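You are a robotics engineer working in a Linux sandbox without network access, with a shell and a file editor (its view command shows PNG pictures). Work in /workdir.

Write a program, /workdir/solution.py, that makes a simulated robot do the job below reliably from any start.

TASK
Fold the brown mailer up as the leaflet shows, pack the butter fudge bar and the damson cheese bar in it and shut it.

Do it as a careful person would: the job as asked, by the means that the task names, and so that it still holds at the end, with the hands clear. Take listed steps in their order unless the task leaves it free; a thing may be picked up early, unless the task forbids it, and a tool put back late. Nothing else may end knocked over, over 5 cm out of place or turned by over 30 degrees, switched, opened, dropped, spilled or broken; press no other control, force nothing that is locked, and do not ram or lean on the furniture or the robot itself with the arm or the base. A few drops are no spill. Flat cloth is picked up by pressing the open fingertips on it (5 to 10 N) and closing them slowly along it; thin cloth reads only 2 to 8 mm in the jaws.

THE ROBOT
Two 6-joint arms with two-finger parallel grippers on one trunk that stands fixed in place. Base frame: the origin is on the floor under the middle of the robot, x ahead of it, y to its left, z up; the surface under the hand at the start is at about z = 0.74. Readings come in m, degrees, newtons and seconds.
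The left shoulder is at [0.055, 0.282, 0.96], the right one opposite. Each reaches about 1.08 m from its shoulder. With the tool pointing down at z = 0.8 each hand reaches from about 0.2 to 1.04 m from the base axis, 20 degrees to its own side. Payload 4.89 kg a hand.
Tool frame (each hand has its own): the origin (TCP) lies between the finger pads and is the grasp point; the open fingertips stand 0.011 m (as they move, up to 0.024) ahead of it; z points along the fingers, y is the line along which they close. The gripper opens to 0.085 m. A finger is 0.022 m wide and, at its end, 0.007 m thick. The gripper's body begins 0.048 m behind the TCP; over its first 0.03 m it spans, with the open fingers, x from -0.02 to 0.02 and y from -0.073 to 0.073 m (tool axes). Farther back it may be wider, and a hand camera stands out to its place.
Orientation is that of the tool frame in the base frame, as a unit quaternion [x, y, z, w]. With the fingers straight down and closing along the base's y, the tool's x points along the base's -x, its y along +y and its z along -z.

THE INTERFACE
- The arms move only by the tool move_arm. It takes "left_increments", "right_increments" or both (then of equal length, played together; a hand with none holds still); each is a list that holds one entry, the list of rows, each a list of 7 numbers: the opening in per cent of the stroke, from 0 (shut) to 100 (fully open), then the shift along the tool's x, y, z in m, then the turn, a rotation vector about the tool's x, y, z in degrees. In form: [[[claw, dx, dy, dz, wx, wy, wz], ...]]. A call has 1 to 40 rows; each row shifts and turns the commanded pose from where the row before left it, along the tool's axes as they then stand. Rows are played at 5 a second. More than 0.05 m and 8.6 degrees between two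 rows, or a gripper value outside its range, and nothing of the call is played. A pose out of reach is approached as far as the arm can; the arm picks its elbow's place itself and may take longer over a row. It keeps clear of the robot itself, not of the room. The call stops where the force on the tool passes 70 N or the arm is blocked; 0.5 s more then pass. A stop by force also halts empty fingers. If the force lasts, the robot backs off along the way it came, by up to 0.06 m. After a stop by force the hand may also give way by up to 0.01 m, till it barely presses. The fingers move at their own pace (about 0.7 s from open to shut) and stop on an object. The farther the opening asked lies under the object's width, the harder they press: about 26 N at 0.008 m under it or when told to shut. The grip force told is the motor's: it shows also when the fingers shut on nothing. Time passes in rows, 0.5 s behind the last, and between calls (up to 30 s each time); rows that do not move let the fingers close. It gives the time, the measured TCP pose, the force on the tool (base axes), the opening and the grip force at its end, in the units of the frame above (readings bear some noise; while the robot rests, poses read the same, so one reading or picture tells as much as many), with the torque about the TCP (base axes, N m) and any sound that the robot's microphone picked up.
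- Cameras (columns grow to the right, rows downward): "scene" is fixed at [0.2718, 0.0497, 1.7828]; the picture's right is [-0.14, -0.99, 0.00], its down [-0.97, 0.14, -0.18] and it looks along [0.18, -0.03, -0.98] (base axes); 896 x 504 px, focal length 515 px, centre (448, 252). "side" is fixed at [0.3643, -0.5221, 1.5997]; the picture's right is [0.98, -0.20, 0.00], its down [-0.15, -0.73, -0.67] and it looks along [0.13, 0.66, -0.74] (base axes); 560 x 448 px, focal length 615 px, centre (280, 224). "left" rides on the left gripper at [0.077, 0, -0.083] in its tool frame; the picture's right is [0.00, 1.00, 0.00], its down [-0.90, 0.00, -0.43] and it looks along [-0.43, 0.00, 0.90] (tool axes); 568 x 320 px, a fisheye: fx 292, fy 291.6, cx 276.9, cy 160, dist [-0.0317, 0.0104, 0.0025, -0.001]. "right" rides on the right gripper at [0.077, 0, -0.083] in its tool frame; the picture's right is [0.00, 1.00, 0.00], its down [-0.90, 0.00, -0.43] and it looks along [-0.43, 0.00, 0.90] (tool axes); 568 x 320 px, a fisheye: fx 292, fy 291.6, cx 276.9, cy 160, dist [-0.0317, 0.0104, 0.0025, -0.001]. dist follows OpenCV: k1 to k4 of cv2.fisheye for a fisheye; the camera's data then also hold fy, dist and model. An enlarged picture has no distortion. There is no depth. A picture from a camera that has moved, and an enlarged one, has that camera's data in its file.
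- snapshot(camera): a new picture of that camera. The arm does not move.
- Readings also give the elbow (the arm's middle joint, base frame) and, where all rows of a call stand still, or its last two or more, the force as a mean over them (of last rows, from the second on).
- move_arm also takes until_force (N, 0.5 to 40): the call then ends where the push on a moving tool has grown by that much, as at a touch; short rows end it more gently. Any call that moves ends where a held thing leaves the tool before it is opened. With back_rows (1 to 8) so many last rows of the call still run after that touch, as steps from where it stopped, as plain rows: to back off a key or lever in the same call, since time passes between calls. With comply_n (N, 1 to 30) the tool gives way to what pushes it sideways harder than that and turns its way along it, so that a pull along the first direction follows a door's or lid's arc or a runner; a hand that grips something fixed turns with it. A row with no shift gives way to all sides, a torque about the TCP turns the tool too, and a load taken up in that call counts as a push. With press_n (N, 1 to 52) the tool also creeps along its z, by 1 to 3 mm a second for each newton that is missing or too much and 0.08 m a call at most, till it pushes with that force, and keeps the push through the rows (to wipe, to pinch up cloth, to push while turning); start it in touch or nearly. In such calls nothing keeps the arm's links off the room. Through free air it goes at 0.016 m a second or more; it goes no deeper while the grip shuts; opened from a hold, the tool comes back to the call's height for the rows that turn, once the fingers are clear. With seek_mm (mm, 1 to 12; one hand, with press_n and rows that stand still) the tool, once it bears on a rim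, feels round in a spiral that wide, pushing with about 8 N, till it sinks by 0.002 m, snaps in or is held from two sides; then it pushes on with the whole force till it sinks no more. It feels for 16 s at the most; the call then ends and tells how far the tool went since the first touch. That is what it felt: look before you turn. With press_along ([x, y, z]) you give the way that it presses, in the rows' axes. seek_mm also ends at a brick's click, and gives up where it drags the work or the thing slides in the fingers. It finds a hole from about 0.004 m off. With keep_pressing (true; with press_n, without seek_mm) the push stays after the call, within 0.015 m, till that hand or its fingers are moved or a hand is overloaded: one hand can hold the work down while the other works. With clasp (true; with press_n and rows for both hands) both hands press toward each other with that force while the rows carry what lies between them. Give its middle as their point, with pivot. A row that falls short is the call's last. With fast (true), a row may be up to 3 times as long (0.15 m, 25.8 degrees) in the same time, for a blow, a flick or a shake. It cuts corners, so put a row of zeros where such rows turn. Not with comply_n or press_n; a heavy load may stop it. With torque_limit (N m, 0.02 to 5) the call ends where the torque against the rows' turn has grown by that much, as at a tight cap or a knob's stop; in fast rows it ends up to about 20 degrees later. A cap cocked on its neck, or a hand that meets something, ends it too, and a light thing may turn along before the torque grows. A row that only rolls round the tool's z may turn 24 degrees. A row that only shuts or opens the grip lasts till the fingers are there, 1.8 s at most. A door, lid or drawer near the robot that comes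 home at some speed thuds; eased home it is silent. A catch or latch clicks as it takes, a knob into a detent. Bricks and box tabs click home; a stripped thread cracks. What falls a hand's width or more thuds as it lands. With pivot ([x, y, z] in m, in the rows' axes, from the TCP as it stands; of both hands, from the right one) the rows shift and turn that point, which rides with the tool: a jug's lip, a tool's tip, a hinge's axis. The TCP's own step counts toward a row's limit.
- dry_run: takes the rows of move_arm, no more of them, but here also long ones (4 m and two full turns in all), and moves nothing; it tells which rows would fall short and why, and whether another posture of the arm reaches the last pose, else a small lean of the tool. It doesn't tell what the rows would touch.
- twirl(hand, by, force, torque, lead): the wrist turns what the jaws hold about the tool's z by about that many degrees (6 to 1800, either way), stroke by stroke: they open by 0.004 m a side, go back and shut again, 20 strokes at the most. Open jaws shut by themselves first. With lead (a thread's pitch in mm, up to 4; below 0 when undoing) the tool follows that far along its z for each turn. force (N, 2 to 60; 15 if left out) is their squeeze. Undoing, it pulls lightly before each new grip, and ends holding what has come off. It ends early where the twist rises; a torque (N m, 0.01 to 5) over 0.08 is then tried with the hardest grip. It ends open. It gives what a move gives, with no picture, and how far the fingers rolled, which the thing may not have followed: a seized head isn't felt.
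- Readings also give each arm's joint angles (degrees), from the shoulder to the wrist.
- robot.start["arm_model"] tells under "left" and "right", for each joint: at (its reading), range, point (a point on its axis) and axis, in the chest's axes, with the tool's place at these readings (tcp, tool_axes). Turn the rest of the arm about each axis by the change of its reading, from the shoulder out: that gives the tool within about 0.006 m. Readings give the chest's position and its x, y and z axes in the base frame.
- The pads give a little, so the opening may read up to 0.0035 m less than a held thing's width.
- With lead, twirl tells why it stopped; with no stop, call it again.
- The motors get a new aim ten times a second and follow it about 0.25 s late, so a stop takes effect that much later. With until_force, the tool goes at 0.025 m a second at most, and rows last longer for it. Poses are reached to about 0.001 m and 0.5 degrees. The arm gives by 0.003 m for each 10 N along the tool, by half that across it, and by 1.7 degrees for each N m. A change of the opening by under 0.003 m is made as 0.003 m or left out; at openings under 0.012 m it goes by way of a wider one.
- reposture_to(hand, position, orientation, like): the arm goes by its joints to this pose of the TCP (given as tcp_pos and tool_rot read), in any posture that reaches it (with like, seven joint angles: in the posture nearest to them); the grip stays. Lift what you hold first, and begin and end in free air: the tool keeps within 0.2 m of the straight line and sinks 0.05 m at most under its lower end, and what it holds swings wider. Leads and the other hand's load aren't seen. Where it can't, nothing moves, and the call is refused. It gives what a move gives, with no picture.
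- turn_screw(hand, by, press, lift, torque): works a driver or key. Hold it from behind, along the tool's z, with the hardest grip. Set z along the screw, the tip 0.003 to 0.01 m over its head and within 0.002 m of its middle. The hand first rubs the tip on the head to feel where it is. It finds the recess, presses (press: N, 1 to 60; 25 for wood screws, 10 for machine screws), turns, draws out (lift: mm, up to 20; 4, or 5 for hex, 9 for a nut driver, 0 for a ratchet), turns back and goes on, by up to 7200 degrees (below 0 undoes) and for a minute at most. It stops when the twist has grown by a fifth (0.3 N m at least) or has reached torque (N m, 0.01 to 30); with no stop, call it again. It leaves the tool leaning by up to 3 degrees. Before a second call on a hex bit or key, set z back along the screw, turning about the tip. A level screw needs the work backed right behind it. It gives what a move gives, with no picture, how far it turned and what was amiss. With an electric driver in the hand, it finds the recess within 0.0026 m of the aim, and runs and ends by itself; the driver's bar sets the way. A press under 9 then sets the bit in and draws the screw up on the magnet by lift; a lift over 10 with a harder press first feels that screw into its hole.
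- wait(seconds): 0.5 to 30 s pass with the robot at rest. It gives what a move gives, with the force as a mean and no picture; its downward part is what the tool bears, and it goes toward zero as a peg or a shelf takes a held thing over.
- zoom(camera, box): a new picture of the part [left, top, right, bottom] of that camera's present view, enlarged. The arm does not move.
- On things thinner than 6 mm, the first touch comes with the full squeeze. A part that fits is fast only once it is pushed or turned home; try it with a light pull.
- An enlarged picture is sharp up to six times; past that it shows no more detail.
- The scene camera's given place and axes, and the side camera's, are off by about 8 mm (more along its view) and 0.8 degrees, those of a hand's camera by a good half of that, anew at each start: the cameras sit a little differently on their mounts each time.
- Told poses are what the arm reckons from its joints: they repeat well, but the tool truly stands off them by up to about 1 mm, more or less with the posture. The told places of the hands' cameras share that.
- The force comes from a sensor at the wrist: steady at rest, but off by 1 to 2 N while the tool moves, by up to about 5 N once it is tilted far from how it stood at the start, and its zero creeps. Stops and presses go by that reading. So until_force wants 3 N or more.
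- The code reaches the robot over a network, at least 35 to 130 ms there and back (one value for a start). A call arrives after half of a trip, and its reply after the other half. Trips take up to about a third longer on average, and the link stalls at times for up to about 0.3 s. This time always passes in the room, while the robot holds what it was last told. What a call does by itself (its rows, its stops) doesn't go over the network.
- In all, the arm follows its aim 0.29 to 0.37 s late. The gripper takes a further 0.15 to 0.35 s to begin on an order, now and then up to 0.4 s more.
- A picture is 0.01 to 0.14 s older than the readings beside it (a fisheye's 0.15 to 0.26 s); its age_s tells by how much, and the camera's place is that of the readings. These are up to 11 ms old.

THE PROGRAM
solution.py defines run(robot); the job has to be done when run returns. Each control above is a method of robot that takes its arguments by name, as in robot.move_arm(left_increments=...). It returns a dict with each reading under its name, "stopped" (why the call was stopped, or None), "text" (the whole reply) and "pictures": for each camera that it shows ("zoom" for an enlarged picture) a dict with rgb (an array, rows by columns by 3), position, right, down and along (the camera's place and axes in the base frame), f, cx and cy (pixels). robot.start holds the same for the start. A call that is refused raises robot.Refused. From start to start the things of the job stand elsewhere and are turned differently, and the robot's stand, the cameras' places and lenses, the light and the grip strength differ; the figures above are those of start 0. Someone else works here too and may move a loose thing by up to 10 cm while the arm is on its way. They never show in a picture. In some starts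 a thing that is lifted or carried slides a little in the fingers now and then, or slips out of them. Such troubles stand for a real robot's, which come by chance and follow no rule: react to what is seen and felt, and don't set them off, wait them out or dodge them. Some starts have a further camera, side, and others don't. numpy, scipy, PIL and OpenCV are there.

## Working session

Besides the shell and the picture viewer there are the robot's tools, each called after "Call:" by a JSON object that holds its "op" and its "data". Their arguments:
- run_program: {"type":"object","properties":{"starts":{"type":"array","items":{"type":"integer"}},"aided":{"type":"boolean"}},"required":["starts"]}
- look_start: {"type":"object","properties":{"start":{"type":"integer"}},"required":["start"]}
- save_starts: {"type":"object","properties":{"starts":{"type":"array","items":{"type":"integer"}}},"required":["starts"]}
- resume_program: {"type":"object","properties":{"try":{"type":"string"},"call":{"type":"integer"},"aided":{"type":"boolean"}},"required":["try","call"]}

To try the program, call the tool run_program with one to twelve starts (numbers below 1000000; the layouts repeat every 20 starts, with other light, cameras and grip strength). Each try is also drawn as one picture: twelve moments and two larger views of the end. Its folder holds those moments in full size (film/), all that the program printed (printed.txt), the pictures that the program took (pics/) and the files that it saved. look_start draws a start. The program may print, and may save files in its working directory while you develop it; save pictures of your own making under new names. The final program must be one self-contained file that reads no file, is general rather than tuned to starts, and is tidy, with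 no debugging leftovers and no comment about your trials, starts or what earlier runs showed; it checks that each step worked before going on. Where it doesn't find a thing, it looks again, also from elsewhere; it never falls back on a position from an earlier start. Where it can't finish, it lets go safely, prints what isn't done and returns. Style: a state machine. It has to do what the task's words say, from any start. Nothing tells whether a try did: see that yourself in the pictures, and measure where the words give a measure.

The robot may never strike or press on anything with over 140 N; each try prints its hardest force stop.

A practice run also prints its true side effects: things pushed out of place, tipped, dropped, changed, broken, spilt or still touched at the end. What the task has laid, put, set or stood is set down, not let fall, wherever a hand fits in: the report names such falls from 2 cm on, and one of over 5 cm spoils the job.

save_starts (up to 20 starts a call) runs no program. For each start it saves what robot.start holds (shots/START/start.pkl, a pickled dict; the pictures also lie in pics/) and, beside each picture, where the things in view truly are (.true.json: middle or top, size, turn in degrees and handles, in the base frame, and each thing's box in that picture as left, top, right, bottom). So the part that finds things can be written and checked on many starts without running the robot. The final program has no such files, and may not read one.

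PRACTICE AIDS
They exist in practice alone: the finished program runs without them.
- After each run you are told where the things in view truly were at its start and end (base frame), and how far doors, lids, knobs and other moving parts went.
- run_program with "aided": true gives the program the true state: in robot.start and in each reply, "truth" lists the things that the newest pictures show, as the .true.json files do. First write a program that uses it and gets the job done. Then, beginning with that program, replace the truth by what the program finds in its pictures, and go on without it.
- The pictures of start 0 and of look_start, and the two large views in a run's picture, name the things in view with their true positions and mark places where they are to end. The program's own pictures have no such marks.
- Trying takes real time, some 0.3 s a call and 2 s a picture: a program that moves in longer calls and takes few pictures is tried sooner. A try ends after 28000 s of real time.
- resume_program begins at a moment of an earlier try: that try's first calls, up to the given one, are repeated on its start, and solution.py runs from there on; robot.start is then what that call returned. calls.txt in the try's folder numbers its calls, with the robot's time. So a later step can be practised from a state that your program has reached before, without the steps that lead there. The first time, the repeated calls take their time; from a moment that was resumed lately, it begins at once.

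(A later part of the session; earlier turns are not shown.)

```bash
cd /workdir; sed -n 1,420p dev/job.py
```

```text
# ---------------------------------------------------------------- where the fingers go

# The corners of the shut fingertips, in the tool's axes.
FINGER = np.array([(x * a, y * b, z) for x, y, z in ((11, 6.5, 0), (7.5, 13, -6)) for a in (1, -1) for b in (1, -1)])
RIGHT_SHOULDER = np.array([55.0, -282.0])
REACH = 808.0  # how far from its shoulder a hand can still pry at the table top
PRY_GAP = 40.0  # the opening with which one pad works on a card's edge
SQUEEZE, SLACK = 4.5, 7.0  # how far under and over a bar's width the fingers hold it and let it go
WALL_TOP = 70.0
LID_HINGE = np.array([0.0, 60.0, 68.7])
LID_LENGTH = 114.6

# Where one hand presses the mailer down while the other works; u is mirrored for the left hand.
Hold = collections.namedtuple("Hold", "u v z lean gap force")
ON_BACK = Hold(30, 70, 3, 20, STROKE, 48)
ON_LID = Hold(30, 180, 3, 20, STROKE, 42)
ON_SIDE = Hold(190, 0, 3, 25, STROKE, 42)
ON_BASE = Hold(35, -12, 3, 20, 0, 36)
ON_WALL = Hold(93, -24, WALL_TOP + 1, 22, 50, 36)
BESIDE_LID = Hold(97, -24, WALL_TOP - 1, 22, 50, 36)

# The angles of a side wall's three panels, as it stands by itself.
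SIDE_PANELS = ("outer", "top", "inner")
FLAT, LIFTED, RAISED, LOCKED = (0, 0, 0), (0, 0, 20), (40, 1, 18), (89.6, 86, 94)
ROLLED = ((46, 38, 74), (46, 54, 36))


def outward(side, lean=0.0):
    """Jaws along v, the camera on the outer side."""
    return tool(90 - 90 * side, (side * lean, 0))


def forward(lean_u=0.0, lean_v=0.0):
    """Jaws along u, the camera toward the robot."""
    return tool(-90, (lean_u, lean_v))


def sideways(side, lean=68.0):
    """Jaws along v, the fingers pointing inward nearly level, the camera on top."""
    return tool(90 + 90 * side, (side * lean, 0))


def moved(pose, shift):
    return pose._replace(pos=pose.pos + shift)


def withdrawn(pose, distance):
    """The pose drawn back along its fingers."""
    return moved(pose, -pose.rot[:, 2] * distance)


def against(box, point, normal, rot):
    """The shut fingertips on a face at `point`."""
    return box.pose(point + normal * np.max(-FINGER @ rot.T @ normal), rot)


def over_bar(frame, height, gap):
    """The fingertips astride a bar that lies at this frame."""
    return frame.pose((0, 0, height), tool(180, (-15, 0)), gap)


def pinches_card(gap):
    return 1.2 < gap < 7


def apart(first, second):
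    """The most that a spot of the box differs between two frames."""
    return norm(first.origin - second.origin) + 2 * abs(wrap(first.yaw - second.yaw))


def around(frame, half_u, half_v):
    """The cells of the map within a rectangle round the frame's origin."""
    local = np.abs(frame.local(np.dstack([MAP_CELLS, np.zeros(MAP_SIZE)])))
    return (local[..., 0] < half_u) & (local[..., 1] < half_v)


def station_over(box):
    """A frame square to the robot, from which the hands can look at the blank however that is turned."""
    return Frame(*np.clip(box.world((0, 50, 0))[:2], (440, -80), (600, 80)), -90)


class Flap:
    """Poses round a panel with a level hinge; `out` points from the hinge to its free end when it lies flat.

    Places on it are given by their radius from the hinge and the panel's angle, `along` the hinge from its middle.
    """

    def __init__(self, box, out, hinge, along=0.0, hand=RIGHT):
        self.box, self.hinge, self.floor = box, hinge, 0.0
        self.out = np.array([*out, 0.0])
        self.along = np.array([along * abs(out[1]), along * abs(out[0]), 0.0])
        self.camera = 90 - 90 * hand if out[1] else -90

    def direction(self, angle):
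        return self.out * cos(angle) + UP * sin(angle)

    def normal(self, angle):
        return self.direction(angle - 90)

    def point(self, radius, angle):
        return self.along + self.out * self.hinge + UP * (self.floor + 1.5) + radius * self.direction(angle)

    def rot(self, lean):
        return tool(self.camera, self.out[:2] * lean)

    def far_pad(self, point, lean):
        """The tip of the pad that is farther from the hinge at this point."""
        rot = self.rot(lean)
        return self.box.pose(point, rot, PRY_GAP, (0, np.sign(rot[:, 1] @ self.out) * PRY_GAP / 2, 0))

    def pad(self, radius, angle, lean=7.0, above=0.0):
        """The tip of the far pad on the outer face."""
        return self.far_pad(self.point(radius, angle) + 1.5 * self.normal(angle) + UP * above, lean)

    def behind(self, edge, angle, lean, depth):
        """The far pad against the panel's edge, its tip `depth` past it."""
        past = depth * self.direction(max(angle, 90 - lean))
        return self.far_pad(edge + 1.5 * self.normal(angle) - self.out - past, lean)

    def face(self, radius, angle, lean=0.0):
        """The shut fingertips on the outer face."""
        normal = self.normal(angle)
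        return against(self.box, self.point(radius, angle) + 1.5 * normal, normal, self.rot(lean))

    def pad_at(self, pose):
        """How far out and how high the tip of the far pad is in this pose."""
        jaws = pose.rot[:, 1] * np.sign(pose.rot[:, 1] @ self.box.axes @ self.out)
        tip = self.box.local(pose.pos + jaws * PRY_GAP / 2 + pose.rot[:, 2] * finger_reach(PRY_GAP))
        return tip @ self.out, tip[2]


# ---------------------------------------------------------------- the job

class Job:
    """What is known of the mailer and the bars, and the steps that work on them."""

    def __init__(self, robot):
        self.rig = Rig(robot)
        self.eyes = Eyes(self.rig)
        self.table = None
        self.box = None  # the mailer's frame
        self.angles = {}  # the angle of each panel that has been folded
        self.springy = set()  # the panels whose angles may have changed a little since
        self.bars = {}  # where each bar was last seen
        self.holder = None  # the hand that presses the mailer down, and its hold
        self.carried = None  # the bar that is in a hand
        self.attempt = 0  # how often the present state has failed

    # Moving and holding

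    def go(self, hand, path, step=45.0, **options):
        """Move a hand through the poses. Tells whether it met something, where it was to feel for that."""
        stop = self.rig.move({hand: path}, step, **options)
        if stop and "until_force" not in options:
            raise Failed(f"the {NAME[hand]} hand was stopped: {stop}")
        return bool(stop)

    def go_both(self, paths, step=45.0):
        stop = self.rig.move(paths, step)
        if stop:
            raise Failed(f"the hands were stopped: {stop}")

    def hover(self, poses):
        """Bring hands as near to these poses as they get, and let them settle for a picture."""
        self.rig.move({hand: [pose] * 3 for hand, pose in poses.items()}, 45.0)

    def opening(self, hand):
        return self.rig.measured(hand).gap

    def height(self, hand):
        return self.rig.tip(hand)[2] - TABLE

    def free_hands(self):
        return [hand for hand in NAME if not self.holder or self.holder[0] != hand]

    def ready(self, hand, v):
        """The pose beside the mailer where each step begins and ends, and from which its camera sees it all."""
        if self.angles.get("back", 0) > 20:
            return self.box.pose((hand * 255, v, 215), outward(hand, 22), STROKE)
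        return self.box.pose((hand * 225, v + 60, 215), outward(hand, 8), STROKE)

    def stand_by(self, hands, v=-10.0):
        poses = {hand: self.ready(hand, v) for hand in hands}
        if any(norm(pose.pos - self.rig.aim[hand].pos) > 12 for hand, pose in poses.items()):
            self.hover(poses)

    def take_hold(self, hand, hold, earlier=None):
        """Press the mailer down. Tells whether it still lies as in the other hand's `earlier` picture."""
        def unmoved():
            return not earlier or not self.eyes.snap(NAME[-hand]).moved_since(earlier)

        spot = self.box.pose((hand * hold.u, hold.v, hold.z), outward(hand, hold.lean), hold.gap)
        self.go(hand, [withdrawn(spot, 105)] * 2)
        if not unmoved():
            return False
        self.go(hand, [withdrawn(spot, 50), moved(spot, UP * 14)], 20.0)
        self.holder = (hand, hold)
        if not self.rig.touch(hand, -UP * 24, 5) or abs(self.height(hand) - hold.z) > 9:
            raise Failed("the holding hand missed its place")
        self.rig.hold_down(hand, hold.force)
        return unmoved()

    def let_go(self):
        if self.holder:
            hand, self.holder = self.holder[0], None
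            lifted = moved(self.rig.measured(hand)._replace(gap=self.rig.aim[hand].gap), UP * 8)
            self.go(hand, [lifted, withdrawn(lifted, 100)], 30.0)

    def prepare(self, worker, hold):
        """Have the other hand hold the mailer down, and know where it lies under that hand."""
        if self.holder == (-worker, hold) and self.rig.force(-worker)[2] > 0.6 * hold.force:
            return
        for _ in range(4):
            self.let_go()
            before = self.box
            self.locate()
            if not self.angles and apart(before, self.box) > 20:
                self.lay_out()
            elif self.take_hold(-worker, hold, self.eyes.snap(NAME[worker])):
                return
        raise Failed("the mailer keeps moving")

    def back_off(self):
        """After a step has failed: set a bar down, free the fingers and bring both hands up beside the mailer."""
        self.rig.hold = None
        if self.carried:
            self.put_back(self.carried)
        for hand in self.free_hands():
            pose = self.rig.measured(hand)
            pose = pose._replace(gap=STROKE if pose.rot[2, 2] > -0.6 else min(pose.gap + 14, STROKE))
            self.rig.move({hand: [pose] * 6 + [withdrawn(pose, 30), withdrawn(pose, 90)]}, 15.0)
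            self.rig.move({hand: [self.rig.shifted(hand, UP * max(250 - self.height(hand), 0))]})
            if self.box and self.angles:
                self.stand_by([hand])
        self.let_go()

    # Looking

    def look(self, v=-10.0):
        """Pictures of the mailer from the free hands."""
        self.stand_by(self.free_hands(), v)
        return [self.eyes.snap(NAME[hand]) for hand in self.free_hands()]

    def locate(self):
        """Find the mailer again, if need be from other places."""
        for v in (-10, -70, 40):
            views = self.look(v)
            frame = fit(views, MAILER, self.box, self.angles, self.springy)
            if not frame or apart(frame, self.box) > 8:
                yaws = self.box.yaw + np.arange(-45, 46, 3)
                guess = search([self.eyes.snap("scene")] + views, MAILER, self.angles, yaws, self.box, 150)[0]
                frame = fit(views, MAILER, guess, self.angles, self.springy, reaches=(18, 12, 7, 3))
            if frame:
                self.box = frame
                return
        raise Failed("the mailer is not to be seen")

    def gauge(self, name, expected, lowest=0, highest=100):
        """The angle of a panel at which the mailer's outline agrees best with the pictures."""
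        views = self.look()

        def misfit(angle):
            angles = {**self.angles, name: angle}
            return sum(view.misfit(MAILER, self.box, angles) for view in views) + abs(angle - expected)

        rough = min(np.arange(lowest, highest + 1, 6), key=misfit)
        self.angles[name] = float(min(np.arange(max(rough - 5, lowest), min(rough + 5, highest) + 1), key=misfit))
        self.springy.add(name)
        return self.angles[name]

    def side_state(self, side, states):
        """Which of these states a side wall is in, judged from over it, where its lean shows against the table."""
        self.go(side, [self.box.pose((side * 150, -5, 190), forward(side * 12), STROKE)] * 3)
        view = self.eyes.snap(NAME[side])
        names = [(part, side) for part in SIDE_PANELS]
        guesses = [(state, dict(zip(names, (state[0] + lean, *state[1:])))) for state in states
                   for lean in (-12, -6, 0, 6, 12) if 0 <= state[0] + lean < 92 and (state[0] or not lean)]
        state, angles = min(guesses, key=lambda guess: view.misfit(MAILER, self.box, {**self.angles, **guess[1]}))
        self.angles.update(angles)
        return state

    def survey(self):
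        """Find the blank, true the cameras on it, find the bars and map the table."""
        pictures = self.rig.robot.start.get("pictures", {}) if self.attempt == 0 else {}
        views = [self.eyes.view(camera, pictures[camera]) if camera in pictures else self.eyes.snap(camera)
                 for camera in self.eyes.mounts]
        guess, score = search(views, MAILER, {}, ALL_ROUND)
        station = station_over(guess) if score > 0.35 else Frame(500, 0, -90)
        views = []
        for u, v, z, swing, lean in ((140, -70, 190, -45, 0), (170, -20, 280, 0, 0), (260, 10, 215, 90, 15)):
            self.hover({hand: station.pose((hand * u, v, z), tool(hand * swing - 90, (hand * lean, 0)), STROKE)
                        for hand in NAME})
            views += [self.eyes.snap(NAME[hand]) for hand in NAME]
        views.insert(0, self.eyes.snap("scene"))
        guess, score = search(views, MAILER, {}, ALL_ROUND)
        self.box = self.eyes.calibrate(views, guess) if score > 0.4 else None
        if not self.box:
            raise Failed("the flat blank is not to be seen")
        for bar in (FUDGE, DAMSON):
            self.bars[bar] = find_bar(bar, views) or self.seek_bar(bar)
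        self.table = Table(views, [(MAILER, self.box)] + [(bar.shape, frame) for bar, frame in self.bars.items()])

    def find_blank(self):
        """Find the flat blank again, however it lies."""
        station = station_over(self.box)
        for v in (0, -70, 60):
            self.hover({hand: station.pose((hand * 225, v, 215), outward(hand, 8), STROKE) for hand in NAME})
            views = [self.eyes.snap(NAME[hand]) for hand in NAME]
            guess, score = search(views, MAILER, {}, ALL_ROUND)
            frame = fit(views, MAILER, guess, {}, reaches=(18, 12, 7, 3)) if score > 0.35 else None
            if frame:
                self.box = frame
                return
        raise Failed("the flat blank is not to be seen")

    def seek_bar(self, bar):
        """Look for a bar all over the table."""
        hands = self.free_hands()
        for x, y in ((480, 400), (620, 420), (420, 250)):
            self.hover({hand: Frame(x, -hand * y, -90).pose((0, 0, 300), forward(), STROKE) for hand in hands})
            frame = find_bar(bar, [self.eyes.snap("scene")] + [self.eyes.snap(NAME[hand]) for hand in hands])
            if frame:
                return frame
        raise Failed(f"the {bar.name} is not to be seen")

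    # Laying the blank out

    def unease(self, frame):
        """How ill a place suits the folding; below 1 it will do.

        The front wall must lie on the table with room for a finger before it, or else overhang the table's edge.
        """
        x, y = frame.origin[:2]
        front, far = frame.world((30, -59, 0)), frame.world((25, 303, 0))
        inland = front[0] - self.table.edge(front[1])
        faults = (min(max(12 - inland, inland - 50, 0), max(94 - inland, 0)),
                  max(8 - self.clearance(frame), 0),
                  max(27 - self.table.clearance(far), 0),
                  max(norm(far[:2] - RIGHT_SHOULDER) - REACH, 0))
        return sum(faults) + max(abs(x - 490) / 115, abs(y + 30) / 35, abs(wrap(frame.yaw + 90)) / 5)

    def clearance(self, frame):
        return self.table.clearance(MAILER.place(frame, {})[0][::3])

    def best_place(self):
        """The place that suits best, also if the blank ends a little nearer or farther."""
        xs, ys = np.arange(330, 570, 4), (-50, -30, -10)
        unease = np.array([[self.unease(Frame(x, y, -90)) for x in xs] for y in ys])
        cost = unease + ndimage.uniform_filter1d(unease, 7, axis=1) + np.abs(xs - 480) / 300
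        row, column = np.unravel_index(cost.argmin(), cost.shape)
        return Frame(xs[column], ys[row], -90)

    def route(self, goal):
        """Frames from where the blank lies to the goal that keep it clear of the leaflet and of the robot."""
        def frames(swing, power):
            way = goal.origin - self.box.origin
            shares = np.linspace(0, 1, int(max(abs(swing) / 6, norm(way) / 10, 3)) + 1)
            return [Frame(*(self.box.origin + way * share ** power)[:2], self.box.yaw + swing * share)
                    for share in shares]

        def room(route):
            return sum(min(self.clearance(frame), 12) - 12 for frame in route[1:])

        short = wrap(goal.yaw - self.box.yaw)
        swings = [short] + ([short - 360 * np.sign(short)] if abs(short) > 140 else [])
        return max((frames(swing, power) for swing in swings for power in (1, 0.6, 2, 0.35)), key=room)

    def lay_out(self):
        """Slide the blank to lie square before the robot, with room all round it."""
        if self.attempt:
            self.find_blank()
        place = self.best_place()
        for number in range(8):
            if self.unease(self.box) < (1 if number < 4 else self.unease(place) + 2 * number):
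                self.clear_way([self.box])
                return
            # The blank has some play between the fingers, so they go a little farther.
            way = place.origin - self.box.origin
            route = self.route(Frame(*(place.origin + 3 * way / max(norm(way), 1))[:2], place.yaw))
            self.clear_way(route)
            self.slide(route)
        raise Failed("the blank does not come to lie square")

    def clear_way(self, route):
        """Move the bars from where the blank and the fingers will go, on the route and at its end."""
        goal = route[-1]
        needed = Table.cover(MAILER, goal) | around(goal, 250, 20) | around(goal, 160, 145)
        for frame in route[::2] if len(route) > 1 else ():
            needed |= Table.cover(MAILER, frame) | around(frame, 175, 90)
        distance = ndimage.distance_transform_edt(~needed) * CELL
        for bar, frame in self.bars.items():
            if distance[Table.cover(bar.shape, frame)].min() < 22:
                self.put_aside(bar, distance)

    def cage(self, route):
        """Two opposite inner corners of the blank, one for each hand, and the part of the route that they serve."""
        yaws = np.array([frame.yaw for frame in route])

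        def merit(corners):
            left, right = (np.array([frame.world(corners[hand]) for frame in route]) for hand in NAME)
            spread = left[:, 1] - right[:, 1]
            fine = (spread > 30) & (np.minimum(left, right)[:, 0] > 270) & (np.abs(yaws - yaws[0]) < 100)
            served = int(np.argmin(np.append(fine, False)))
            leverage = (yaws[-1] - yaws[0]) * corners[RIGHT][0] * -corners[RIGHT][1] > 0
            return served, leverage, spread[:max(served, 1)].min()

        corners = max(({hand: np.array([hand * u * 145, hand * v * 60.5, 0]) for hand in NAME}
                       for u in (1, -1) for v in (1, -1)), key=merit)
        return corners, route[:max(merit(corners)[0], 2)]

    def slide(self, route):
        """Push the blank along, loosely caged between the shut fingertips."""
        corners, route = self.cage(route)
        # The fingers' backs are bevelled and would ride up on the card, so their corners do the pushing.
        rot = tool(45 + 90 * round((135 - (route[0].yaw + route[-1].yaw) / 2) / 90))
        spots = {hand: corner + np.sign(corner) * 14 for hand, corner in corners.items()}

        def fingers(frame, z, slack):
```

```bash
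cd /workdir; sed -n 420,1000p dev/job.py
```

```text
        def fingers(frame, z, slack):
            return {hand: frame.pose(spot + np.sign(spot) * slack + UP * z[hand], rot) for hand, spot in spots.items()}

        def go(stations, step):
            self.go_both({hand: [station[hand] for station in stations] for hand in NAME}, step)

        go([fingers(route[0], dict.fromkeys(NAME, 150), 0)] * 3, 45.0)
        seen = fit([self.eyes.snap(NAME[hand]) for hand in NAME], MAILER, self.box, {})
        if seen and apart(seen, self.box) < 6:
            go([fingers(route[0], dict.fromkeys(NAME, z), 5) for z in (16, 7)], 45.0)
            low = {hand: self.feel_table(hand) + 0.9 for hand in NAME}
            go([fingers(route[0], low, 5)] + [fingers(frame, low, 0) for frame in route + route[-1:]], 9.0)
            go([fingers(route[-1], dict.fromkeys(NAME, z), 3) for z in (3, 12, 100)], 45.0)
            self.box = route[-1]
        self.find_blank()

    def feel_table(self, hand):
        """The height that the fingertips read on the table top, where it is under them."""
        return min(self.height(hand), 1.2) if self.rig.touch(hand, -UP * 11, 3) else 0.5

    # Handling the bars

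    def aim_at_bar(self, bar, height):
        """Hover over the bar until a picture from there shows it where the hand expects it."""
        for _ in range(5):
            frame = self.bars[bar]
            if abs(wrap(frame.yaw)) > 100:
                frame = Frame(*frame.origin[:2], wrap(frame.yaw + 180))
            self.go(bar.hand, [over_bar(frame, height, 80)] * 3)
            seen = fit([self.eyes.snap(NAME[bar.hand])], bar.shape, frame, {}, reaches=(24, 12, 6, 3))
            if seen and apart(seen, frame) < 14:
                self.bars[bar] = seen
                return seen
            height = 140
            self.go(bar.hand, [over_bar(frame, height, 80)] * 3)
            self.bars[bar] = find_bar(bar, [self.eyes.snap(NAME[bar.hand])], frame, 170) or self.seek_bar(bar)
        raise Failed(f"the {bar.name} is not where it was seen")

    def holds(self, bar):
        return -2.8 < self.opening(bar.hand) - bar.width < 4

    def pick(self, bar):
        """Take a bar across its width and lift it just clear of the table."""
        self.aim_at_bar(bar, 140)
        frame = self.aim_at_bar(bar, 45)
        self.go(bar.hand, [over_bar(frame, 32, 80)])
        if self.go(bar.hand, [over_bar(frame, 7, 80)], 5.0, until_force=6):
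            raise Failed(f"a finger came down on the {bar.name}")
        self.go(bar.hand, [over_bar(frame, 6.5, bar.width - SQUEEZE)] * 8)
        if not self.holds(bar):
            raise Failed(f"the fingers missed the {bar.name}")
        self.carried = bar
        self.go(bar.hand, [over_bar(frame, 22, bar.width - SQUEEZE)], 15.0)

    def release(self, bar, depth=0.0):
        """Lower the bar by up to `depth`, till it rests, and open the fingers a little."""
        if depth:
            self.rig.touch(bar.hand, -UP * depth, 3)
        self.carried = None
        self.go(bar.hand, [self.rig.shifted(bar.hand, UP, bar.width + SLACK)] * 6)

    def put_back(self, bar):
        """Set a bar that is still in the fingers down where it was last seen."""
        hand, frame, gap = bar.hand, self.bars[bar], bar.width - SQUEEZE
        self.carried = None
        if self.holds(bar):
            if norm(self.rig.tip(hand)[:2] - frame.origin[:2]) > 20 and self.angles:
                over_wall = self.rig.shifted(hand, UP * (100 - self.height(hand)))
                self.rig.move({hand: [over_wall, over_bar(frame, 100, gap)]}, 25.0)
            self.rig.move({hand: [over_bar(frame, 22, gap)]}, 25.0)
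            self.release(bar, 22)

    def put_aside(self, bar, distance):
        """Move a bar to the nearest free spot; `distance` maps how far each spot is from the blank's way."""
        x, y = np.moveaxis(MAP_CELLS, 2, 0)
        spots = MAP_CELLS[(distance > 85) & (self.table.room > 130) & (self.table.inland > 90)
                          & (x > 330) & (x < 700) & (-bar.hand * y > 150) & (-bar.hand * y < 560)]
        if not len(spots):
            raise Failed(f"there is no room for the {bar.name}")
        self.pick(bar)
        frame = self.bars[bar]
        goal = Frame(*spots[np.linalg.norm(spots - frame.origin[:2], axis=1).argmin()], frame.yaw)
        self.go(bar.hand, [over_bar(goal, 18, bar.width - SQUEEZE)], 20.0)
        self.release(bar, 18)
        self.bars[bar] = goal
        self.go(bar.hand, [over_bar(goal, 60, bar.width + SLACK)])
        self.aim_at_bar(bar, 140)

    # Folding the front and the back

    def pry(self, hand, flap, length, angle, push=14.0, top=42.0):
        """Get a pad behind the edge of a panel. One that lies flat is first lifted by the pad's grip on its edge."""
        rig, inward = self.rig, -self.box.axes @ flap.out
        if angle > 9:
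            self.go(hand, [flap.pad(length + 14, 0, 15, 90), flap.pad(length + 14, 0, 15, 5),
                           flap.pad(length + 2, 3, 15)], 25.0)
            return
        self.go(hand, [flap.pad(length + 8, 0, above=height) for height in (90, 30, 7)])
        idle = -rig.force(hand) @ inward
        on_table = rig.touch(hand, -UP * 11, 3)
        self.go(hand, [rig.shifted(hand, inward * 9 - UP * 0.8 * on_table)], 2.0)
        rig.press(hand, [rig.aim[hand]] * 7, inward, push + idle)
        edge, floor = flap.pad_at(rig.measured(hand))
        if abs(edge + 2 - flap.hinge - length) > 6 or floor > 4:
            raise Failed("the pad missed the card's edge")
        flap.hinge, flap.floor = edge - length, floor - 0.3
        radius = flap.pad_at(rig.aim[hand])[0] - flap.hinge
        rig.press(hand, [flap.pad(radius, a) for a in sweep(0, 24, 4)[1:]], inward, push + idle)
        self.go(hand, [flap.pad(radius, a) for a in sweep(28, top, 5)])
        flap.floor = max(flap.floor, 0.5)
        self.go(hand, [flap.pad(length + 3, top * 0.9), flap.pad(length + 10, top * 0.6, 11),
                       flap.pad(length + 10, 12, 15), flap.pad(length + 2, 3, 15)])

    def raise_front(self):
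        """Pry the front wall off the table and swing it past upright."""
        self.prepare(RIGHT, ON_BACK)
        angle = self.gauge("front", 0) if self.attempt else 0
        if angle >= 35:
            return
        wall = Flap(self.box, (0, -1), 59, 30)
        self.go(RIGHT, [self.box.pose((170, -130, 130), wall.rot(7), PRY_GAP)])
        self.springy.add("front")
        self.pry(RIGHT, wall, 67, angle)
        self.go(RIGHT, [wall.behind(wall.point(67, a), a, 15, np.interp(a, [65, 95], [8, 15]))
                        for a in sweep(10, 100, 6)])
        self.go(RIGHT, [wall.pad(r, a, 15) for r, a in ((54, 80), (60, 60), (74, 42), (90, 36), (110, 50))]
                + [self.box.pose((170, -120, 150), wall.rot(7), PRY_GAP)], 35.0)
        if self.gauge("front", 48) < 30:
            raise Failed("the front wall did not come up")

    def raise_back(self):
        """Take the tuck flap as a handle and swing the lid and the back wall up by it."""
        if self.attempt and self.gauge("back", 0) > 40:
            return
        self.prepare(RIGHT, ON_LID)
        angle = self.gauge("tuck", 0) if self.attempt else 0
        wall, tuck = Flap(self.box, (0, 1), 59, 25), Flap(self.box, (0, 1), 241, 25)

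        def pinched(swing, gap=0.0):
            stand = np.interp(swing, [30, 90], [68, 90])
            return self.box.pose(wall.point(182, swing) + 38 * wall.direction(stand), wall.rot(90 - stand), gap)

        def upright(swing, gap=0.0, above=38.0):
            return self.box.pose(wall.point(182, swing) + UP * above, wall.rot(0), gap)

        self.go(RIGHT, [self.box.pose((170, 250, 140), tuck.rot(7), PRY_GAP)])
        self.springy.add("tuck")
        self.pry(RIGHT, tuck, 62, angle)
        wall.floor, wall.hinge = tuck.floor, tuck.hinge - 182
        self.go(RIGHT, [tuck.behind(tuck.point(62, a), a, np.interp(a, [45, 68], [15, 22]), 8)
                        for a in sweep(10, 68, 6)] + [tuck.pad(48, 68, 22), tuck.pad(40, 68, 22)])
        half_shut = moved(pinched(0, 20), -self.box.axes @ tuck.normal(68) * 8.5)
        self.go(RIGHT, [half_shut] * 4 + [pinched(0)] * 6)
        if not pinches_card(self.opening(RIGHT)):
            raise Failed("the fingers missed the tuck flap")
        self.let_go()
        self.take_hold(LEFT, ON_SIDE)
        self.springy.add("back")
        self.go(RIGHT, [pinched(a) for a in sweep(0, 132, 4)[1:]])
        self.go(RIGHT, [upright(a) for a in sweep(132, 70, 6)] + [upright(70, 40)] * 5 + [upright(70, 40, 83)]
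                + [self.box.pose((230, 100, 265), wall.rot(0), 40)], 35.0)
        self.angles.update(back=58, tuck=2)
        self.let_go()
        if self.gauge("back", 58) < 40:
            raise Failed("the back wall did not come up")

    def overbend(self, wall):
        """Press a wall down into the box so far that it springs back to about upright."""
        def at(angle):
            return wall.face(47 / -cos(angle), angle)

        peak = 162 if self.attempt else 159
        self.go(RIGHT, [at(a) for a in sweep(137, peak, 3)] + [at(peak)] * 2)
        for _ in range(3):
            short = self.rig.measured(RIGHT).pos - at(peak).pos
            if short[2] < 1.5 or self.rig.force(RIGHT)[2] > 42:
                break
            self.go(RIGHT, [self.rig.shifted(RIGHT, -np.clip(short, -5, 5))] * 3)

    def set_back(self):
        """Push the lid over from behind, slide down it to the back wall and set that wall's crease."""
        self.prepare(RIGHT, ON_SIDE)
        wall, box = Flap(self.box, (0, 1), 59, 25), self.box
        first = min(self.angles["back"], 80) - 14
        start = wall.face(226, first, 15)
        self.go(RIGHT, [box.pose((230, 200, 260), wall.rot(0)), moved(start, box.axes @ (150, 15, 50)),
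                        moved(start, box.axes @ (0, 15, 30)), start])
        self.go(RIGHT, [wall.face(222, a, 15) for a in sweep(first + 4, 100, 4)])
        self.go(RIGHT, [wall.face(r, a, 12) for r, a in zip(np.linspace(215, 140, 8), np.linspace(105, 131, 8))]
                + [wall.face(r, 132, lean) for r, lean in ((110, 10), (85, 5), (60, 0))], 15.0)
        self.overbend(wall)
        way_back = ((60, 135, 0), (90, 130, 10), (140, 122, 15), (190, 108, 15), (220, 95, 15), (225, 80, 15),
                    (245, 68, 15))
        self.go(RIGHT, [wall.face(*spot) for spot in way_back]
                + [box.pose((60, 150, 290), wall.rot(0)), box.pose((230, 100, 280), wall.rot(0))], 35.0)
        self.angles.update({("ear", side, BACK): -26 for side in NAME})
        if self.gauge("back", 87) < 76:
            raise Failed("the back wall does not stay up")

    def set_front(self):
        """Push the front wall over and set its crease."""
        self.prepare(RIGHT, ON_SIDE)
        wall, box = Flap(self.box, (0, -1), 59, 25), self.box

        def past_edge(angle):
            lean = np.interp(angle, [30, 50, 90], [6, 8, 0])
            return box.pose(wall.point(66, angle) + wall.out * 13 - UP * 18, wall.rot(lean))

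        self.go(RIGHT, [box.pose((230, -140, 190), wall.rot(0)), box.pose((25, -150, 110), wall.rot(0)),
                        box.pose((25, -146, 16), wall.rot(4))])
        self.go(RIGHT, [past_edge(a) for a in sweep(30, 90, 10)]
                + [wall.face(np.interp(a, [110, 135], [44, 52]), a) for a in sweep(98, 130, 8)], 35.0)
        self.overbend(wall)
        self.go(RIGHT, [wall.face(np.interp(a, [110, 150], [42, 50]), a) for a in sweep(150, 70, 8)]
                + [box.pose((40, -115, 100), wall.rot(0)), box.pose((170, -110, 150), wall.rot(0))], 35.0)
        self.angles.update({("ear", side, FRONT): -34 for side in NAME})
        if self.gauge("front", 88) < 76:
            raise Failed("the front wall does not stay up")

    def fold_ear(self, side, end):
        """Sweep an ear in, low down so that its wall stays up, and far enough that it springs back to square."""
        def at(angle):
            if end == BACK:
                radius, lean_u = 44, np.interp(angle, [50, 150], [50, 0])
                lean_v = np.interp(angle, [30, 120], [0, -24])
            else:
                radius, lean_u = 40, np.interp(angle, [-30, 10, 50, 125, 160], [5, 16, 32, 32, 18])
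                lean_v = np.interp(angle, [110, 150], [0, 8])
            along = np.array([side * cos(angle), -end * sin(angle), 0])
            normal = np.array([side * sin(angle), end * cos(angle), 0])
            hinge = np.array([side * 90, end * 59, np.interp(angle, [50, 130], [13, 11])])
            return against(self.box, hinge + along * radius + normal * 1.5, normal, forward(side * lean_u, lean_v))

        start = self.box.pose((side * 128, end * 132, 13), self.box.axes.T @ at(-30).rot)
        if end == BACK:
            wide = self.box.pose((side * 240, 110, 160), forward(side * 30))
        else:
            wide = self.box.pose((side * 200, -70, 150), forward())
        self.go(side, [wide, withdrawn(start, 120), withdrawn(start, 30)])
        self.go(side, [start] + [at(a) for a in sweep(0, 160, 10)] + [at(160)] * 2, 12.0)
        self.go(side, [at(a) for a in sweep(160, 60, 12)] + [withdrawn(at(60), 110)], 20.0)
        self.angles["ear", side, end] = 83

    def fold_ears(self, side):
        self.prepare(side, ON_SIDE)
        for end in (BACK, FRONT):
            if self.angles["ear", side, end] < 50:
                self.fold_ear(side, end)
        self.go(side, [self.box.pose((side * 230, -20, 170), forward(side * 20))])
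        self.gauge("back", 85, 50)
        self.gauge("front", 85, 50)
        if min(self.gauge(("ear", side, end), 83, -40) for end in (BACK, FRONT)) < 50:
            raise Failed("an ear still stands out")

    def square_walls(self):
        """Nudge the front and back walls upright where they lean out too far for the side walls to close."""
        self.prepare(LEFT, ON_SIDE)
        box = self.box
        front, back = Flap(box, (0, -1), 59, -25, LEFT), Flap(box, (0, 1), 59, -25, LEFT)
        rot, past = front.rot(0), 14 * self.attempt
        if self.gauge("front", 85, 30) < 83:
            there_and_back = (*sweep(55, 92 + past, 6), 92 + past, *sweep(90 + past, 70, 5))
            self.go(LEFT, [box.pose((-200, -130, 130), rot), box.pose((-25, -125, 100), rot), front.face(50, 45)])
            self.go(LEFT, [front.face(45, a) for a in there_and_back], 10.0)
            self.go(LEFT, [box.pose((-25, -115, 100), rot), box.pose((-220, -100, 200), rot)])
        if self.gauge("back", 85, 30) < 83:
            there_and_back = (*sweep(60, 98 + past, 4), *sweep(96 + past, 74, 4))
            self.go(LEFT, [box.pose((-230, 190, 215), rot), back.face(222, 56, 10)])
            self.go(LEFT, [back.face(222, a, 10) for a in there_and_back]
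                    + [back.face(265, 72, 10), box.pose((-230, 100, 280), rot)], 35.0)
        if min(self.gauge("front", 88, 30), self.gauge("back", 88, 30)) < 78:
            raise Failed("the front or back wall leans out")

    # Folding the sides
< truncated lines 275-276 >
..., side):
        """Lift a side panel by its free end and swing it up to the ears."""
        self.prepare(side, ON_BASE)
        if self.attempt:
            if self.side_state(side, (FLAT, LIFTED, RAISED)) == RAISED:
                return
            for end in (BACK, FRONT):
                self.fold_ear(side, end)
        angle = self.gauge(("inner", side), 0) if self.attempt else 0
        outer, inner = Flap(self.box, (side, 0), 93.2), Flap(self.box, (side, 0), 165)

        def at(swing):
            stand = swing + np.interp(swing, [0, 88], [42, 55])
            return inner.behind(outer.point(71.8, swing) + 67.5 * outer.direction(stand), stand,
                                np.interp(swing, [30, 80], [15, 22]), np.interp(swing, [10, 50], [8, 16]))

        self.springy.add(("inner", side))
        self.pry(side, inner, 67.5, angle, 12.0, 52.0)
        outer.floor, outer.hinge = inner.floor, inner.hinge - 71.8
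        self.springy.add(("outer", side))
        self.go(side, [inner.behind(inner.point(67.5, a), a, 15, 8) for a in sweep(10, 42, 6)]
                + [at(a) for a in sweep(0, 86, 4)[1:]])
        self.go(side, [outer.pad(118, a, 20) for a in sweep(96, 56, 8)]
                + [outer.pad(r, a, 15) for r, a in ((130, 42), (155, 32), (175, 40), (230, 48))], 35.0)
        if self.side_state(side, (FLAT, LIFTED, RAISED)) != RAISED:
            raise Failed("the side wall did not come up")

    def inner_pad(self, side, u, z, gap=62.0, v=-6.0, lean=0.0):
        """The jaws across a side wall, with the tip of the inner pad at this place."""
        return self.box.pose((side * u, v, z), forward(0, -lean), gap, (0, side * gap / 2, 0))

    def roll_side(self, side, state):
        """Stand a side wall up against the ears, and fold its inner panel down over them."""
        def outer_pad(u, z, lean=45.0):
            return self.box.pose((side * u, -6, z), forward(side * lean), 62.0, (0, -side * 31, 0))

        pad = functools.partial(self.inner_pad, side)
        if state == RAISED:
            self.go(side, [pad(255, 170), pad(255, 125), pad(250, 50)]
                    + [pad(106 + 114 * cos(a), 114 * sin(a)) for a in sweep(26, 106, 8)], 35.0)
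            # A finger that slides toward the crease bends that crease, and leaves the wall's narrow top standing.
            self.go(side, [pad(92 + r * cos(a), 75 + r * sin(a))
                           for r, a in zip(np.linspace(56, 40, 11), sweep(116, 196, 8))])
        else:
            self.go(side, [outer_pad(210, 140), outer_pad(195, 75), outer_pad(165, 48)], 30.0)
            self.go(side, [outer_pad(96 + 57 * cos(a), 57 * sin(a)) for a in sweep(36, 90, 8)]
                    + [outer_pad(96, 56, lean) for lean in sweep(45, 0, 5)], 10.0)
        self.angles.update(zip([(part, side) for part in SIDE_PANELS], ROLLED[0]))
        # The outer pad keeps the wall from falling back, without ever striking it against the ears.
        arc = (46, 52, 55, 60, 65, 73, 82), (52, 43, 35, 28, 24, 24, 27)
        self.go(side, [pad(u, np.interp(u, *arc), max(98.5 - u, 20)) for u in sweep(46, 82, 3)], 4.5)

    def lock_side(self, side):
        """Roll the inner wall over the ears; a pad pushes it outward while the palm presses its tabs home."""
        self.prepare(side, ON_BASE)
        rig, out, pad = self.rig, self.box.axes @ (side, 0, 0), functools.partial(self.inner_pad, side)
        state = self.side_state(side, (RAISED, *ROLLED, LOCKED)) if self.attempt else RAISED
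        if state == LOCKED:
            self.go(side, [pad(76, 130, 30), pad(76, 100, 30), pad(76, 50, 30), pad(79, 35, 22)], 20.0)
        else:
            self.roll_side(side, state)
        clicks = rig.clicks
        for push, lift in ((15, 0), (18, 0), (14, 6), (20, 3)):
            self.go(side, [pad(82, 30, 20, 18, 32), pad(83, 22, 20, 18, 32)])
            rises = np.array([0, 0, 0, 0, 0.4, 0.7, 1]) * lift
            rig.press(side, [rig.shifted(side, out * 4 + UP * rise) for rise in rises], out, push)
            rig.press(side, [rig.shifted(side, -UP * depth) for depth in sweep(3, 31, 2)], out, push)
            if rig.clicks >= clicks + 2 or state == LOCKED:
                break
        self.go(side, [pad(83, 26, 20, 18, 32), pad(81, 40, 26, 14, 32), pad(81, 100, 26, 0, 32),
                       pad(110, 140, 26, -10, 10)], 35.0)
        if self.side_state(side, (*ROLLED, LOCKED)) != LOCKED:
            raise Failed("the tabs did not click into their slots")
        self.springy -= {("outer", side), ("inner", side)}
        self.angles.update({("ear", side, end): 90 for end in (FRONT, BACK)}, front=88, back=89)
        if self.angles.get(("outer", -side), 0) > 80:
            self.springy = {"lid"}

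    # Packing

    def over_box(self, u, v, z, gap):
        return self.box.pose((u, v, z), forward(0, -15), gap)

    def shows_in_box(self, bar):
        """Whether enough of the bar's colour shows inside the box."""
        self.go(bar.hand, [self.over_box(bar.hand * 12, -10, 130, 50)] * 3)
        view = self.eyes.snap(NAME[bar.hand])
        u, v = np.meshgrid(np.arange(-80, 81, 2), np.arange(-40, 55, 2))
        level = self.box.world(np.dstack([u, v, np.full_like(u, 23)]))
        return 4 * sample(view.colours[bar.shape.colour], view.project(level)).sum() > 600

    def lay_in(self, bar):
        """See how the bar sits in the fingers, then lower it into the box, its length from front to back."""
        hand, gap = bar.hand, bar.width - SQUEEZE
        self.go(hand, [self.over_box(hand * 215, 0, 22, gap)] * 3, 25.0)
        beside = (*self.box.world((hand * 215, 0, 0))[:2], self.box.yaw + 90)
        self.bars[bar], held = Frame(*beside), Frame(*beside, TABLE + 15)
        seen = self.holds(bar) and fit([self.eyes.snap(NAME[hand])], bar.shape, held, {}, reaches=(40, 20, 10, 4))
        if not seen:
            raise Failed(f"the {bar.name} slipped")
        v = 1.5 - self.box.local(seen.origin)[1]
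        over_wall = ((hand * 190, v - 10, 100), (hand * 60, v - 5, 100), (bar.u, v, 92))
        self.go(hand, [self.over_box(*spot, gap) for spot in over_wall], 30.0)
        if not self.holds(bar):
            raise Failed(f"the {bar.name} slipped")
        self.go(hand, [self.over_box(bar.u, v, 4, gap)], 4.0, until_force=3.5)
        if self.height(hand) > 40:
            raise Failed(f"the {bar.name} met something on its way down")
        self.release(bar)
        self.go(hand, [self.over_box(bar.u, v, z, bar.width + SLACK) for z in (40, 100)])

    def make_room(self, hand):
        """Push the first bar to the left, though not as far as where the lid's wing comes down."""
        def at(u, z, v=2.0):
            return self.over_box(u, v, z, 0)

        self.go(hand, [at(-5, 100)] * 4 + [at(0, 45), at(26, 33)], 35.0)
        if not self.go(hand, [at(26, 11)], 5.0, until_force=5):
            self.go(hand, [at(-12, 11)], 5.0, until_force=10)
        self.go(hand, [self.rig.shifted(hand, self.box.axes @ (7, 0, z)) for z in (0, 30)] + [at(-8, 100, 0)], 20.0)

    def pack(self, bar):
        """Lay a bar in the box, beside the other."""
        self.prepare(bar.hand, ON_WALL)
        if not (self.attempt and self.shows_in_box(bar)):
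            if self.attempt:
                self.stand_by([bar.hand])
            self.pick(bar)
            self.lay_in(bar)
        if bar is FUDGE:
            self.make_room(bar.hand)
        packed = self.shows_in_box(bar)
        self.go(bar.hand, [self.over_box(bar.hand * 170, -40, 160, 50)])
        if not packed:
            raise Failed(f"the {bar.name} does not show in the box")

    # Shutting

    def fold_tuck(self):
        """Pinch the tuck flap from the side and turn it forward."""
        def at(angle, gap, u=45.0):
            swing = turn([angle, 0, 0])
            return self.box.pose(LID_HINGE + (0, 1, LID_LENGTH) + swing @ (u, 0, 28), swing @ sideways(RIGHT, 70), gap)

        self.prepare(RIGHT, ON_WALL)
        self.go(RIGHT, [self.box.pose((260, 0, 240), forward(30), 50), withdrawn(at(0, 50), 130),
                        withdrawn(at(0, 50), 50)])
        self.go(RIGHT, [at(0, 50)] + [at(0, 0)] * 7, 15.0)
        if not pinches_card(self.opening(RIGHT)):
            raise Failed("the fingers missed the tuck flap")
        self.go(RIGHT, [at(a, 0) for a in (*sweep(0, 80, 6), *sweep(80, 44, 8))])
        self.go(RIGHT, [at(44, 30)] * 5 + [at(44, 30, 100), at(30, 50, 170)]
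                + [self.box.pose((260, 0, 230), forward(25), 50)], 35.0)
        if self.gauge("tuck", 39) < 25:
            raise Failed("the tuck flap does not stay folded")

    def fold_wing(self, side):
        """Sweep a wing round with one finger, then pinch it to the lid, so that it springs back to square."""
        rot = sideways(side)
        front = np.sign(-rot[1, 1])
        corners = np.array([(x * sign, front * y, z) for x, y, z in ((11, -3, 0), (11, 3.5, 0), (7.5, 10, -6))
                            for sign in (1, -1)])

        def swept(angle):
            along, normal = np.array([side * cos(angle), -sin(angle), 0]), np.array([side * sin(angle), cos(angle), 0])
            spot = np.array([side * 82, 60, 117]) + along * 46 + normal * (1.5 + np.max(-corners @ rot.T @ normal))
            return self.box.pose(spot, rot, 50, (0, front * 28, 0))

        def pinch(gap, u=40.0):
            return self.box.pose((side * u, 62.5 - gap / 2, 117), rot, gap)

        self.prepare(side, ON_WALL)
        self.go(side, [self.box.pose((side * 260, 0, 210), forward(side * 30), 50),
                       self.box.pose((side * 220, 60, 170), rot, 50), withdrawn(swept(-20), 60), swept(-20)])
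        self.go(side, [swept(a) for a in sweep(-20, 125, 8)], 12.0)
        self.go(side, [pinch(gap) for gap in sweep(46, 13.5, 4)] + [pinch(13.5)] * 5)
        self.go(side, [pinch(gap) for gap in sweep(18, 82, 6)] + [pinch(82)] * 3
                + [pinch(82, 60), pinch(82, 105), withdrawn(pinch(82, 105), 90)], 15.0)
        self.go(side, [self.box.pose((side * 250, -10, 200), forward(side * 30), 82)])
        if self.gauge(("wing", side), 91, 0, 110) < 70:
            raise Failed("a wing of the lid still stands out")

    def shut_lid(self):
        """One finger brings the lid down while the other keeps the tuck flap bent in till it is past the front wall."""
        gap = 56.0

        def at(v, z, u=0.0):
            return self.box.pose((u, v, z), outward(LEFT, 10), gap)

        def astride(lid, tuck=112.0):
            slope, tangent = lid + tuck - 90, sin(lid) / cos(lid)
            depth = (gap - 1.5 / cos(lid) - 1.5 / max(sin(slope), 0.4)) / (tangent + cos(slope) / sin(slope))
            corner = LID_HINGE + LID_LENGTH * np.array([0, -sin(lid), cos(lid)])
            return at(corner[1] + depth * tangent + 1.5 / cos(lid) - gap / 2, corner[2] - depth)

        def on_lid(lid):
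            return at(-20 - gap / 2, LID_HINGE[2] + (1.5 + 80 * cos(lid)) / sin(lid))

        def press(path, step, force):
            if self.go(LEFT, path, step, until_force=force):
                raise Failed("the lid met something on its way down")

        if self.attempt:
            self.gauge("lid", 0, 0, 92)
            self.gauge("tuck", 90)
        self.prepare(LEFT, BESIDE_LID)
        lid = self.angles.get("lid", 0)
        if lid < 10:
            self.go(LEFT, [at(40, 265, -200), at(66, 265), at(66, 245)])
            self.go(LEFT, [at(60 + gap / 2 - 44 * sin(a), 185 + 44 * cos(a)) for a in sweep(30, 80, 10)]
                    + [at(39, 185), astride(0, 110)], 8.0)
            press([astride(a) for a in sweep(0, 66, 3)], 45.0, 18)
        elif lid < 66:
            self.go(LEFT, [at(40, 265, -200), moved(astride(lid), UP * 85)])
            press([astride(a) for a in sweep(lid, 66, 3)], 45.0, 18)
        else:
            self.go(LEFT, [at(-20 - gap / 2, 170)])
        self.angles.update(lid=80, tuck=90)
        press([on_lid(a) for a in (70, *sweep(73, 88, 3))], 8.0, 22)
        self.rig.touch(LEFT, -UP * (self.height(LEFT) - WALL_TOP + 0.5), 12)
        self.go(LEFT, [at(-20 - gap / 2, 80), at(-20 - gap / 2, 150)], 20.0)
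        self.angles["lid"] = 90
        self.let_go()
        self.locate()
        if self.gauge("lid", 90, 0, 92) < 84:
            raise Failed("the lid does not stay shut")
        if self.gauge("tuck", 90) < 60:
            raise Failed("the tuck flap is outside the front wall")


# ---------------------------------------------------------------- the state machine

State = collections.namedtuple("State", "aim action arguments then")
STATES = {
    "survey": State("find the mailer and the bars", Job.survey, (), "lay out"),
    "lay out": State("lay the blank out", Job.lay_out, (), "raise front"),
    "raise front": State("raise the front wall", Job.raise_front, (), "raise back"),
    "raise back": State("raise the back wall", Job.raise_back, (), "set back"),
    "set back": State("crease the back wall", Job.set_back, (), "set front"),
    "set front": State("crease the front wall", Job.set_front, (), "right ears"),
    "right ears": State("fold the right ears in", Job.fold_ears, (RIGHT,), "left ears"),
    "left ears": State("fold the left ears in", Job.fold_ears, (LEFT,), "square"),
    "square": State("square the walls", Job.square_walls, (), "raise left"),
    "raise left": State("raise the left wall", Job.raise_side, (LEFT,), "lock left"),
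    "lock left": State("lock the left wall", Job.lock_side, (LEFT,), "raise right"),
    "raise right": State("raise the right wall", Job.raise_side, (RIGHT,), "lock right"),
    "lock right": State("lock the right wall", Job.lock_side, (RIGHT,), "pack fudge"),
    "pack fudge": State("pack the butter fudge bar", Job.pack, (FUDGE,), "pack damson"),
    "pack damson": State("pack the damson cheese bar", Job.pack, (DAMSON,), "fold tuck"),
    "fold tuck": State("fold the tuck flap", Job.fold_tuck, (), "right wing"),
    "right wing": State("fold the lid's right wing", Job.fold_wing, (RIGHT,), "left wing"),
    "left wing": State("fold the lid's left wing", Job.fold_wing, (LEFT,), "shut"),
    "shut": State("shut the lid", Job.shut_lid, (), None),
}
ATTEMPTS = 4


def left_to_do(name):
    return [STATES[name].aim] + left_to_do(STATES[name].then) if name else []


def run(robot):
    """Go from state to state. One that fails is tried again once the hands have backed off."""
    job, name = Job(robot), "survey"
    while name:
        state = STATES[name]
        try:
            state.action(job, *state.arguments)
            name, job.attempt = state.then, 0
        except (Failed, robot.Refused) as trouble:
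            print(f"Could not {state.aim}: {trouble}.")
            job.attempt += 1
            with contextlib.suppress(Failed, robot.Refused):
                job.back_off()
            if job.attempt == ATTEMPTS:
                print("Not done: " + "; ".join(left_to_do(name)) + ".")
                return
    print("The mailer is folded, packed and shut.")
```

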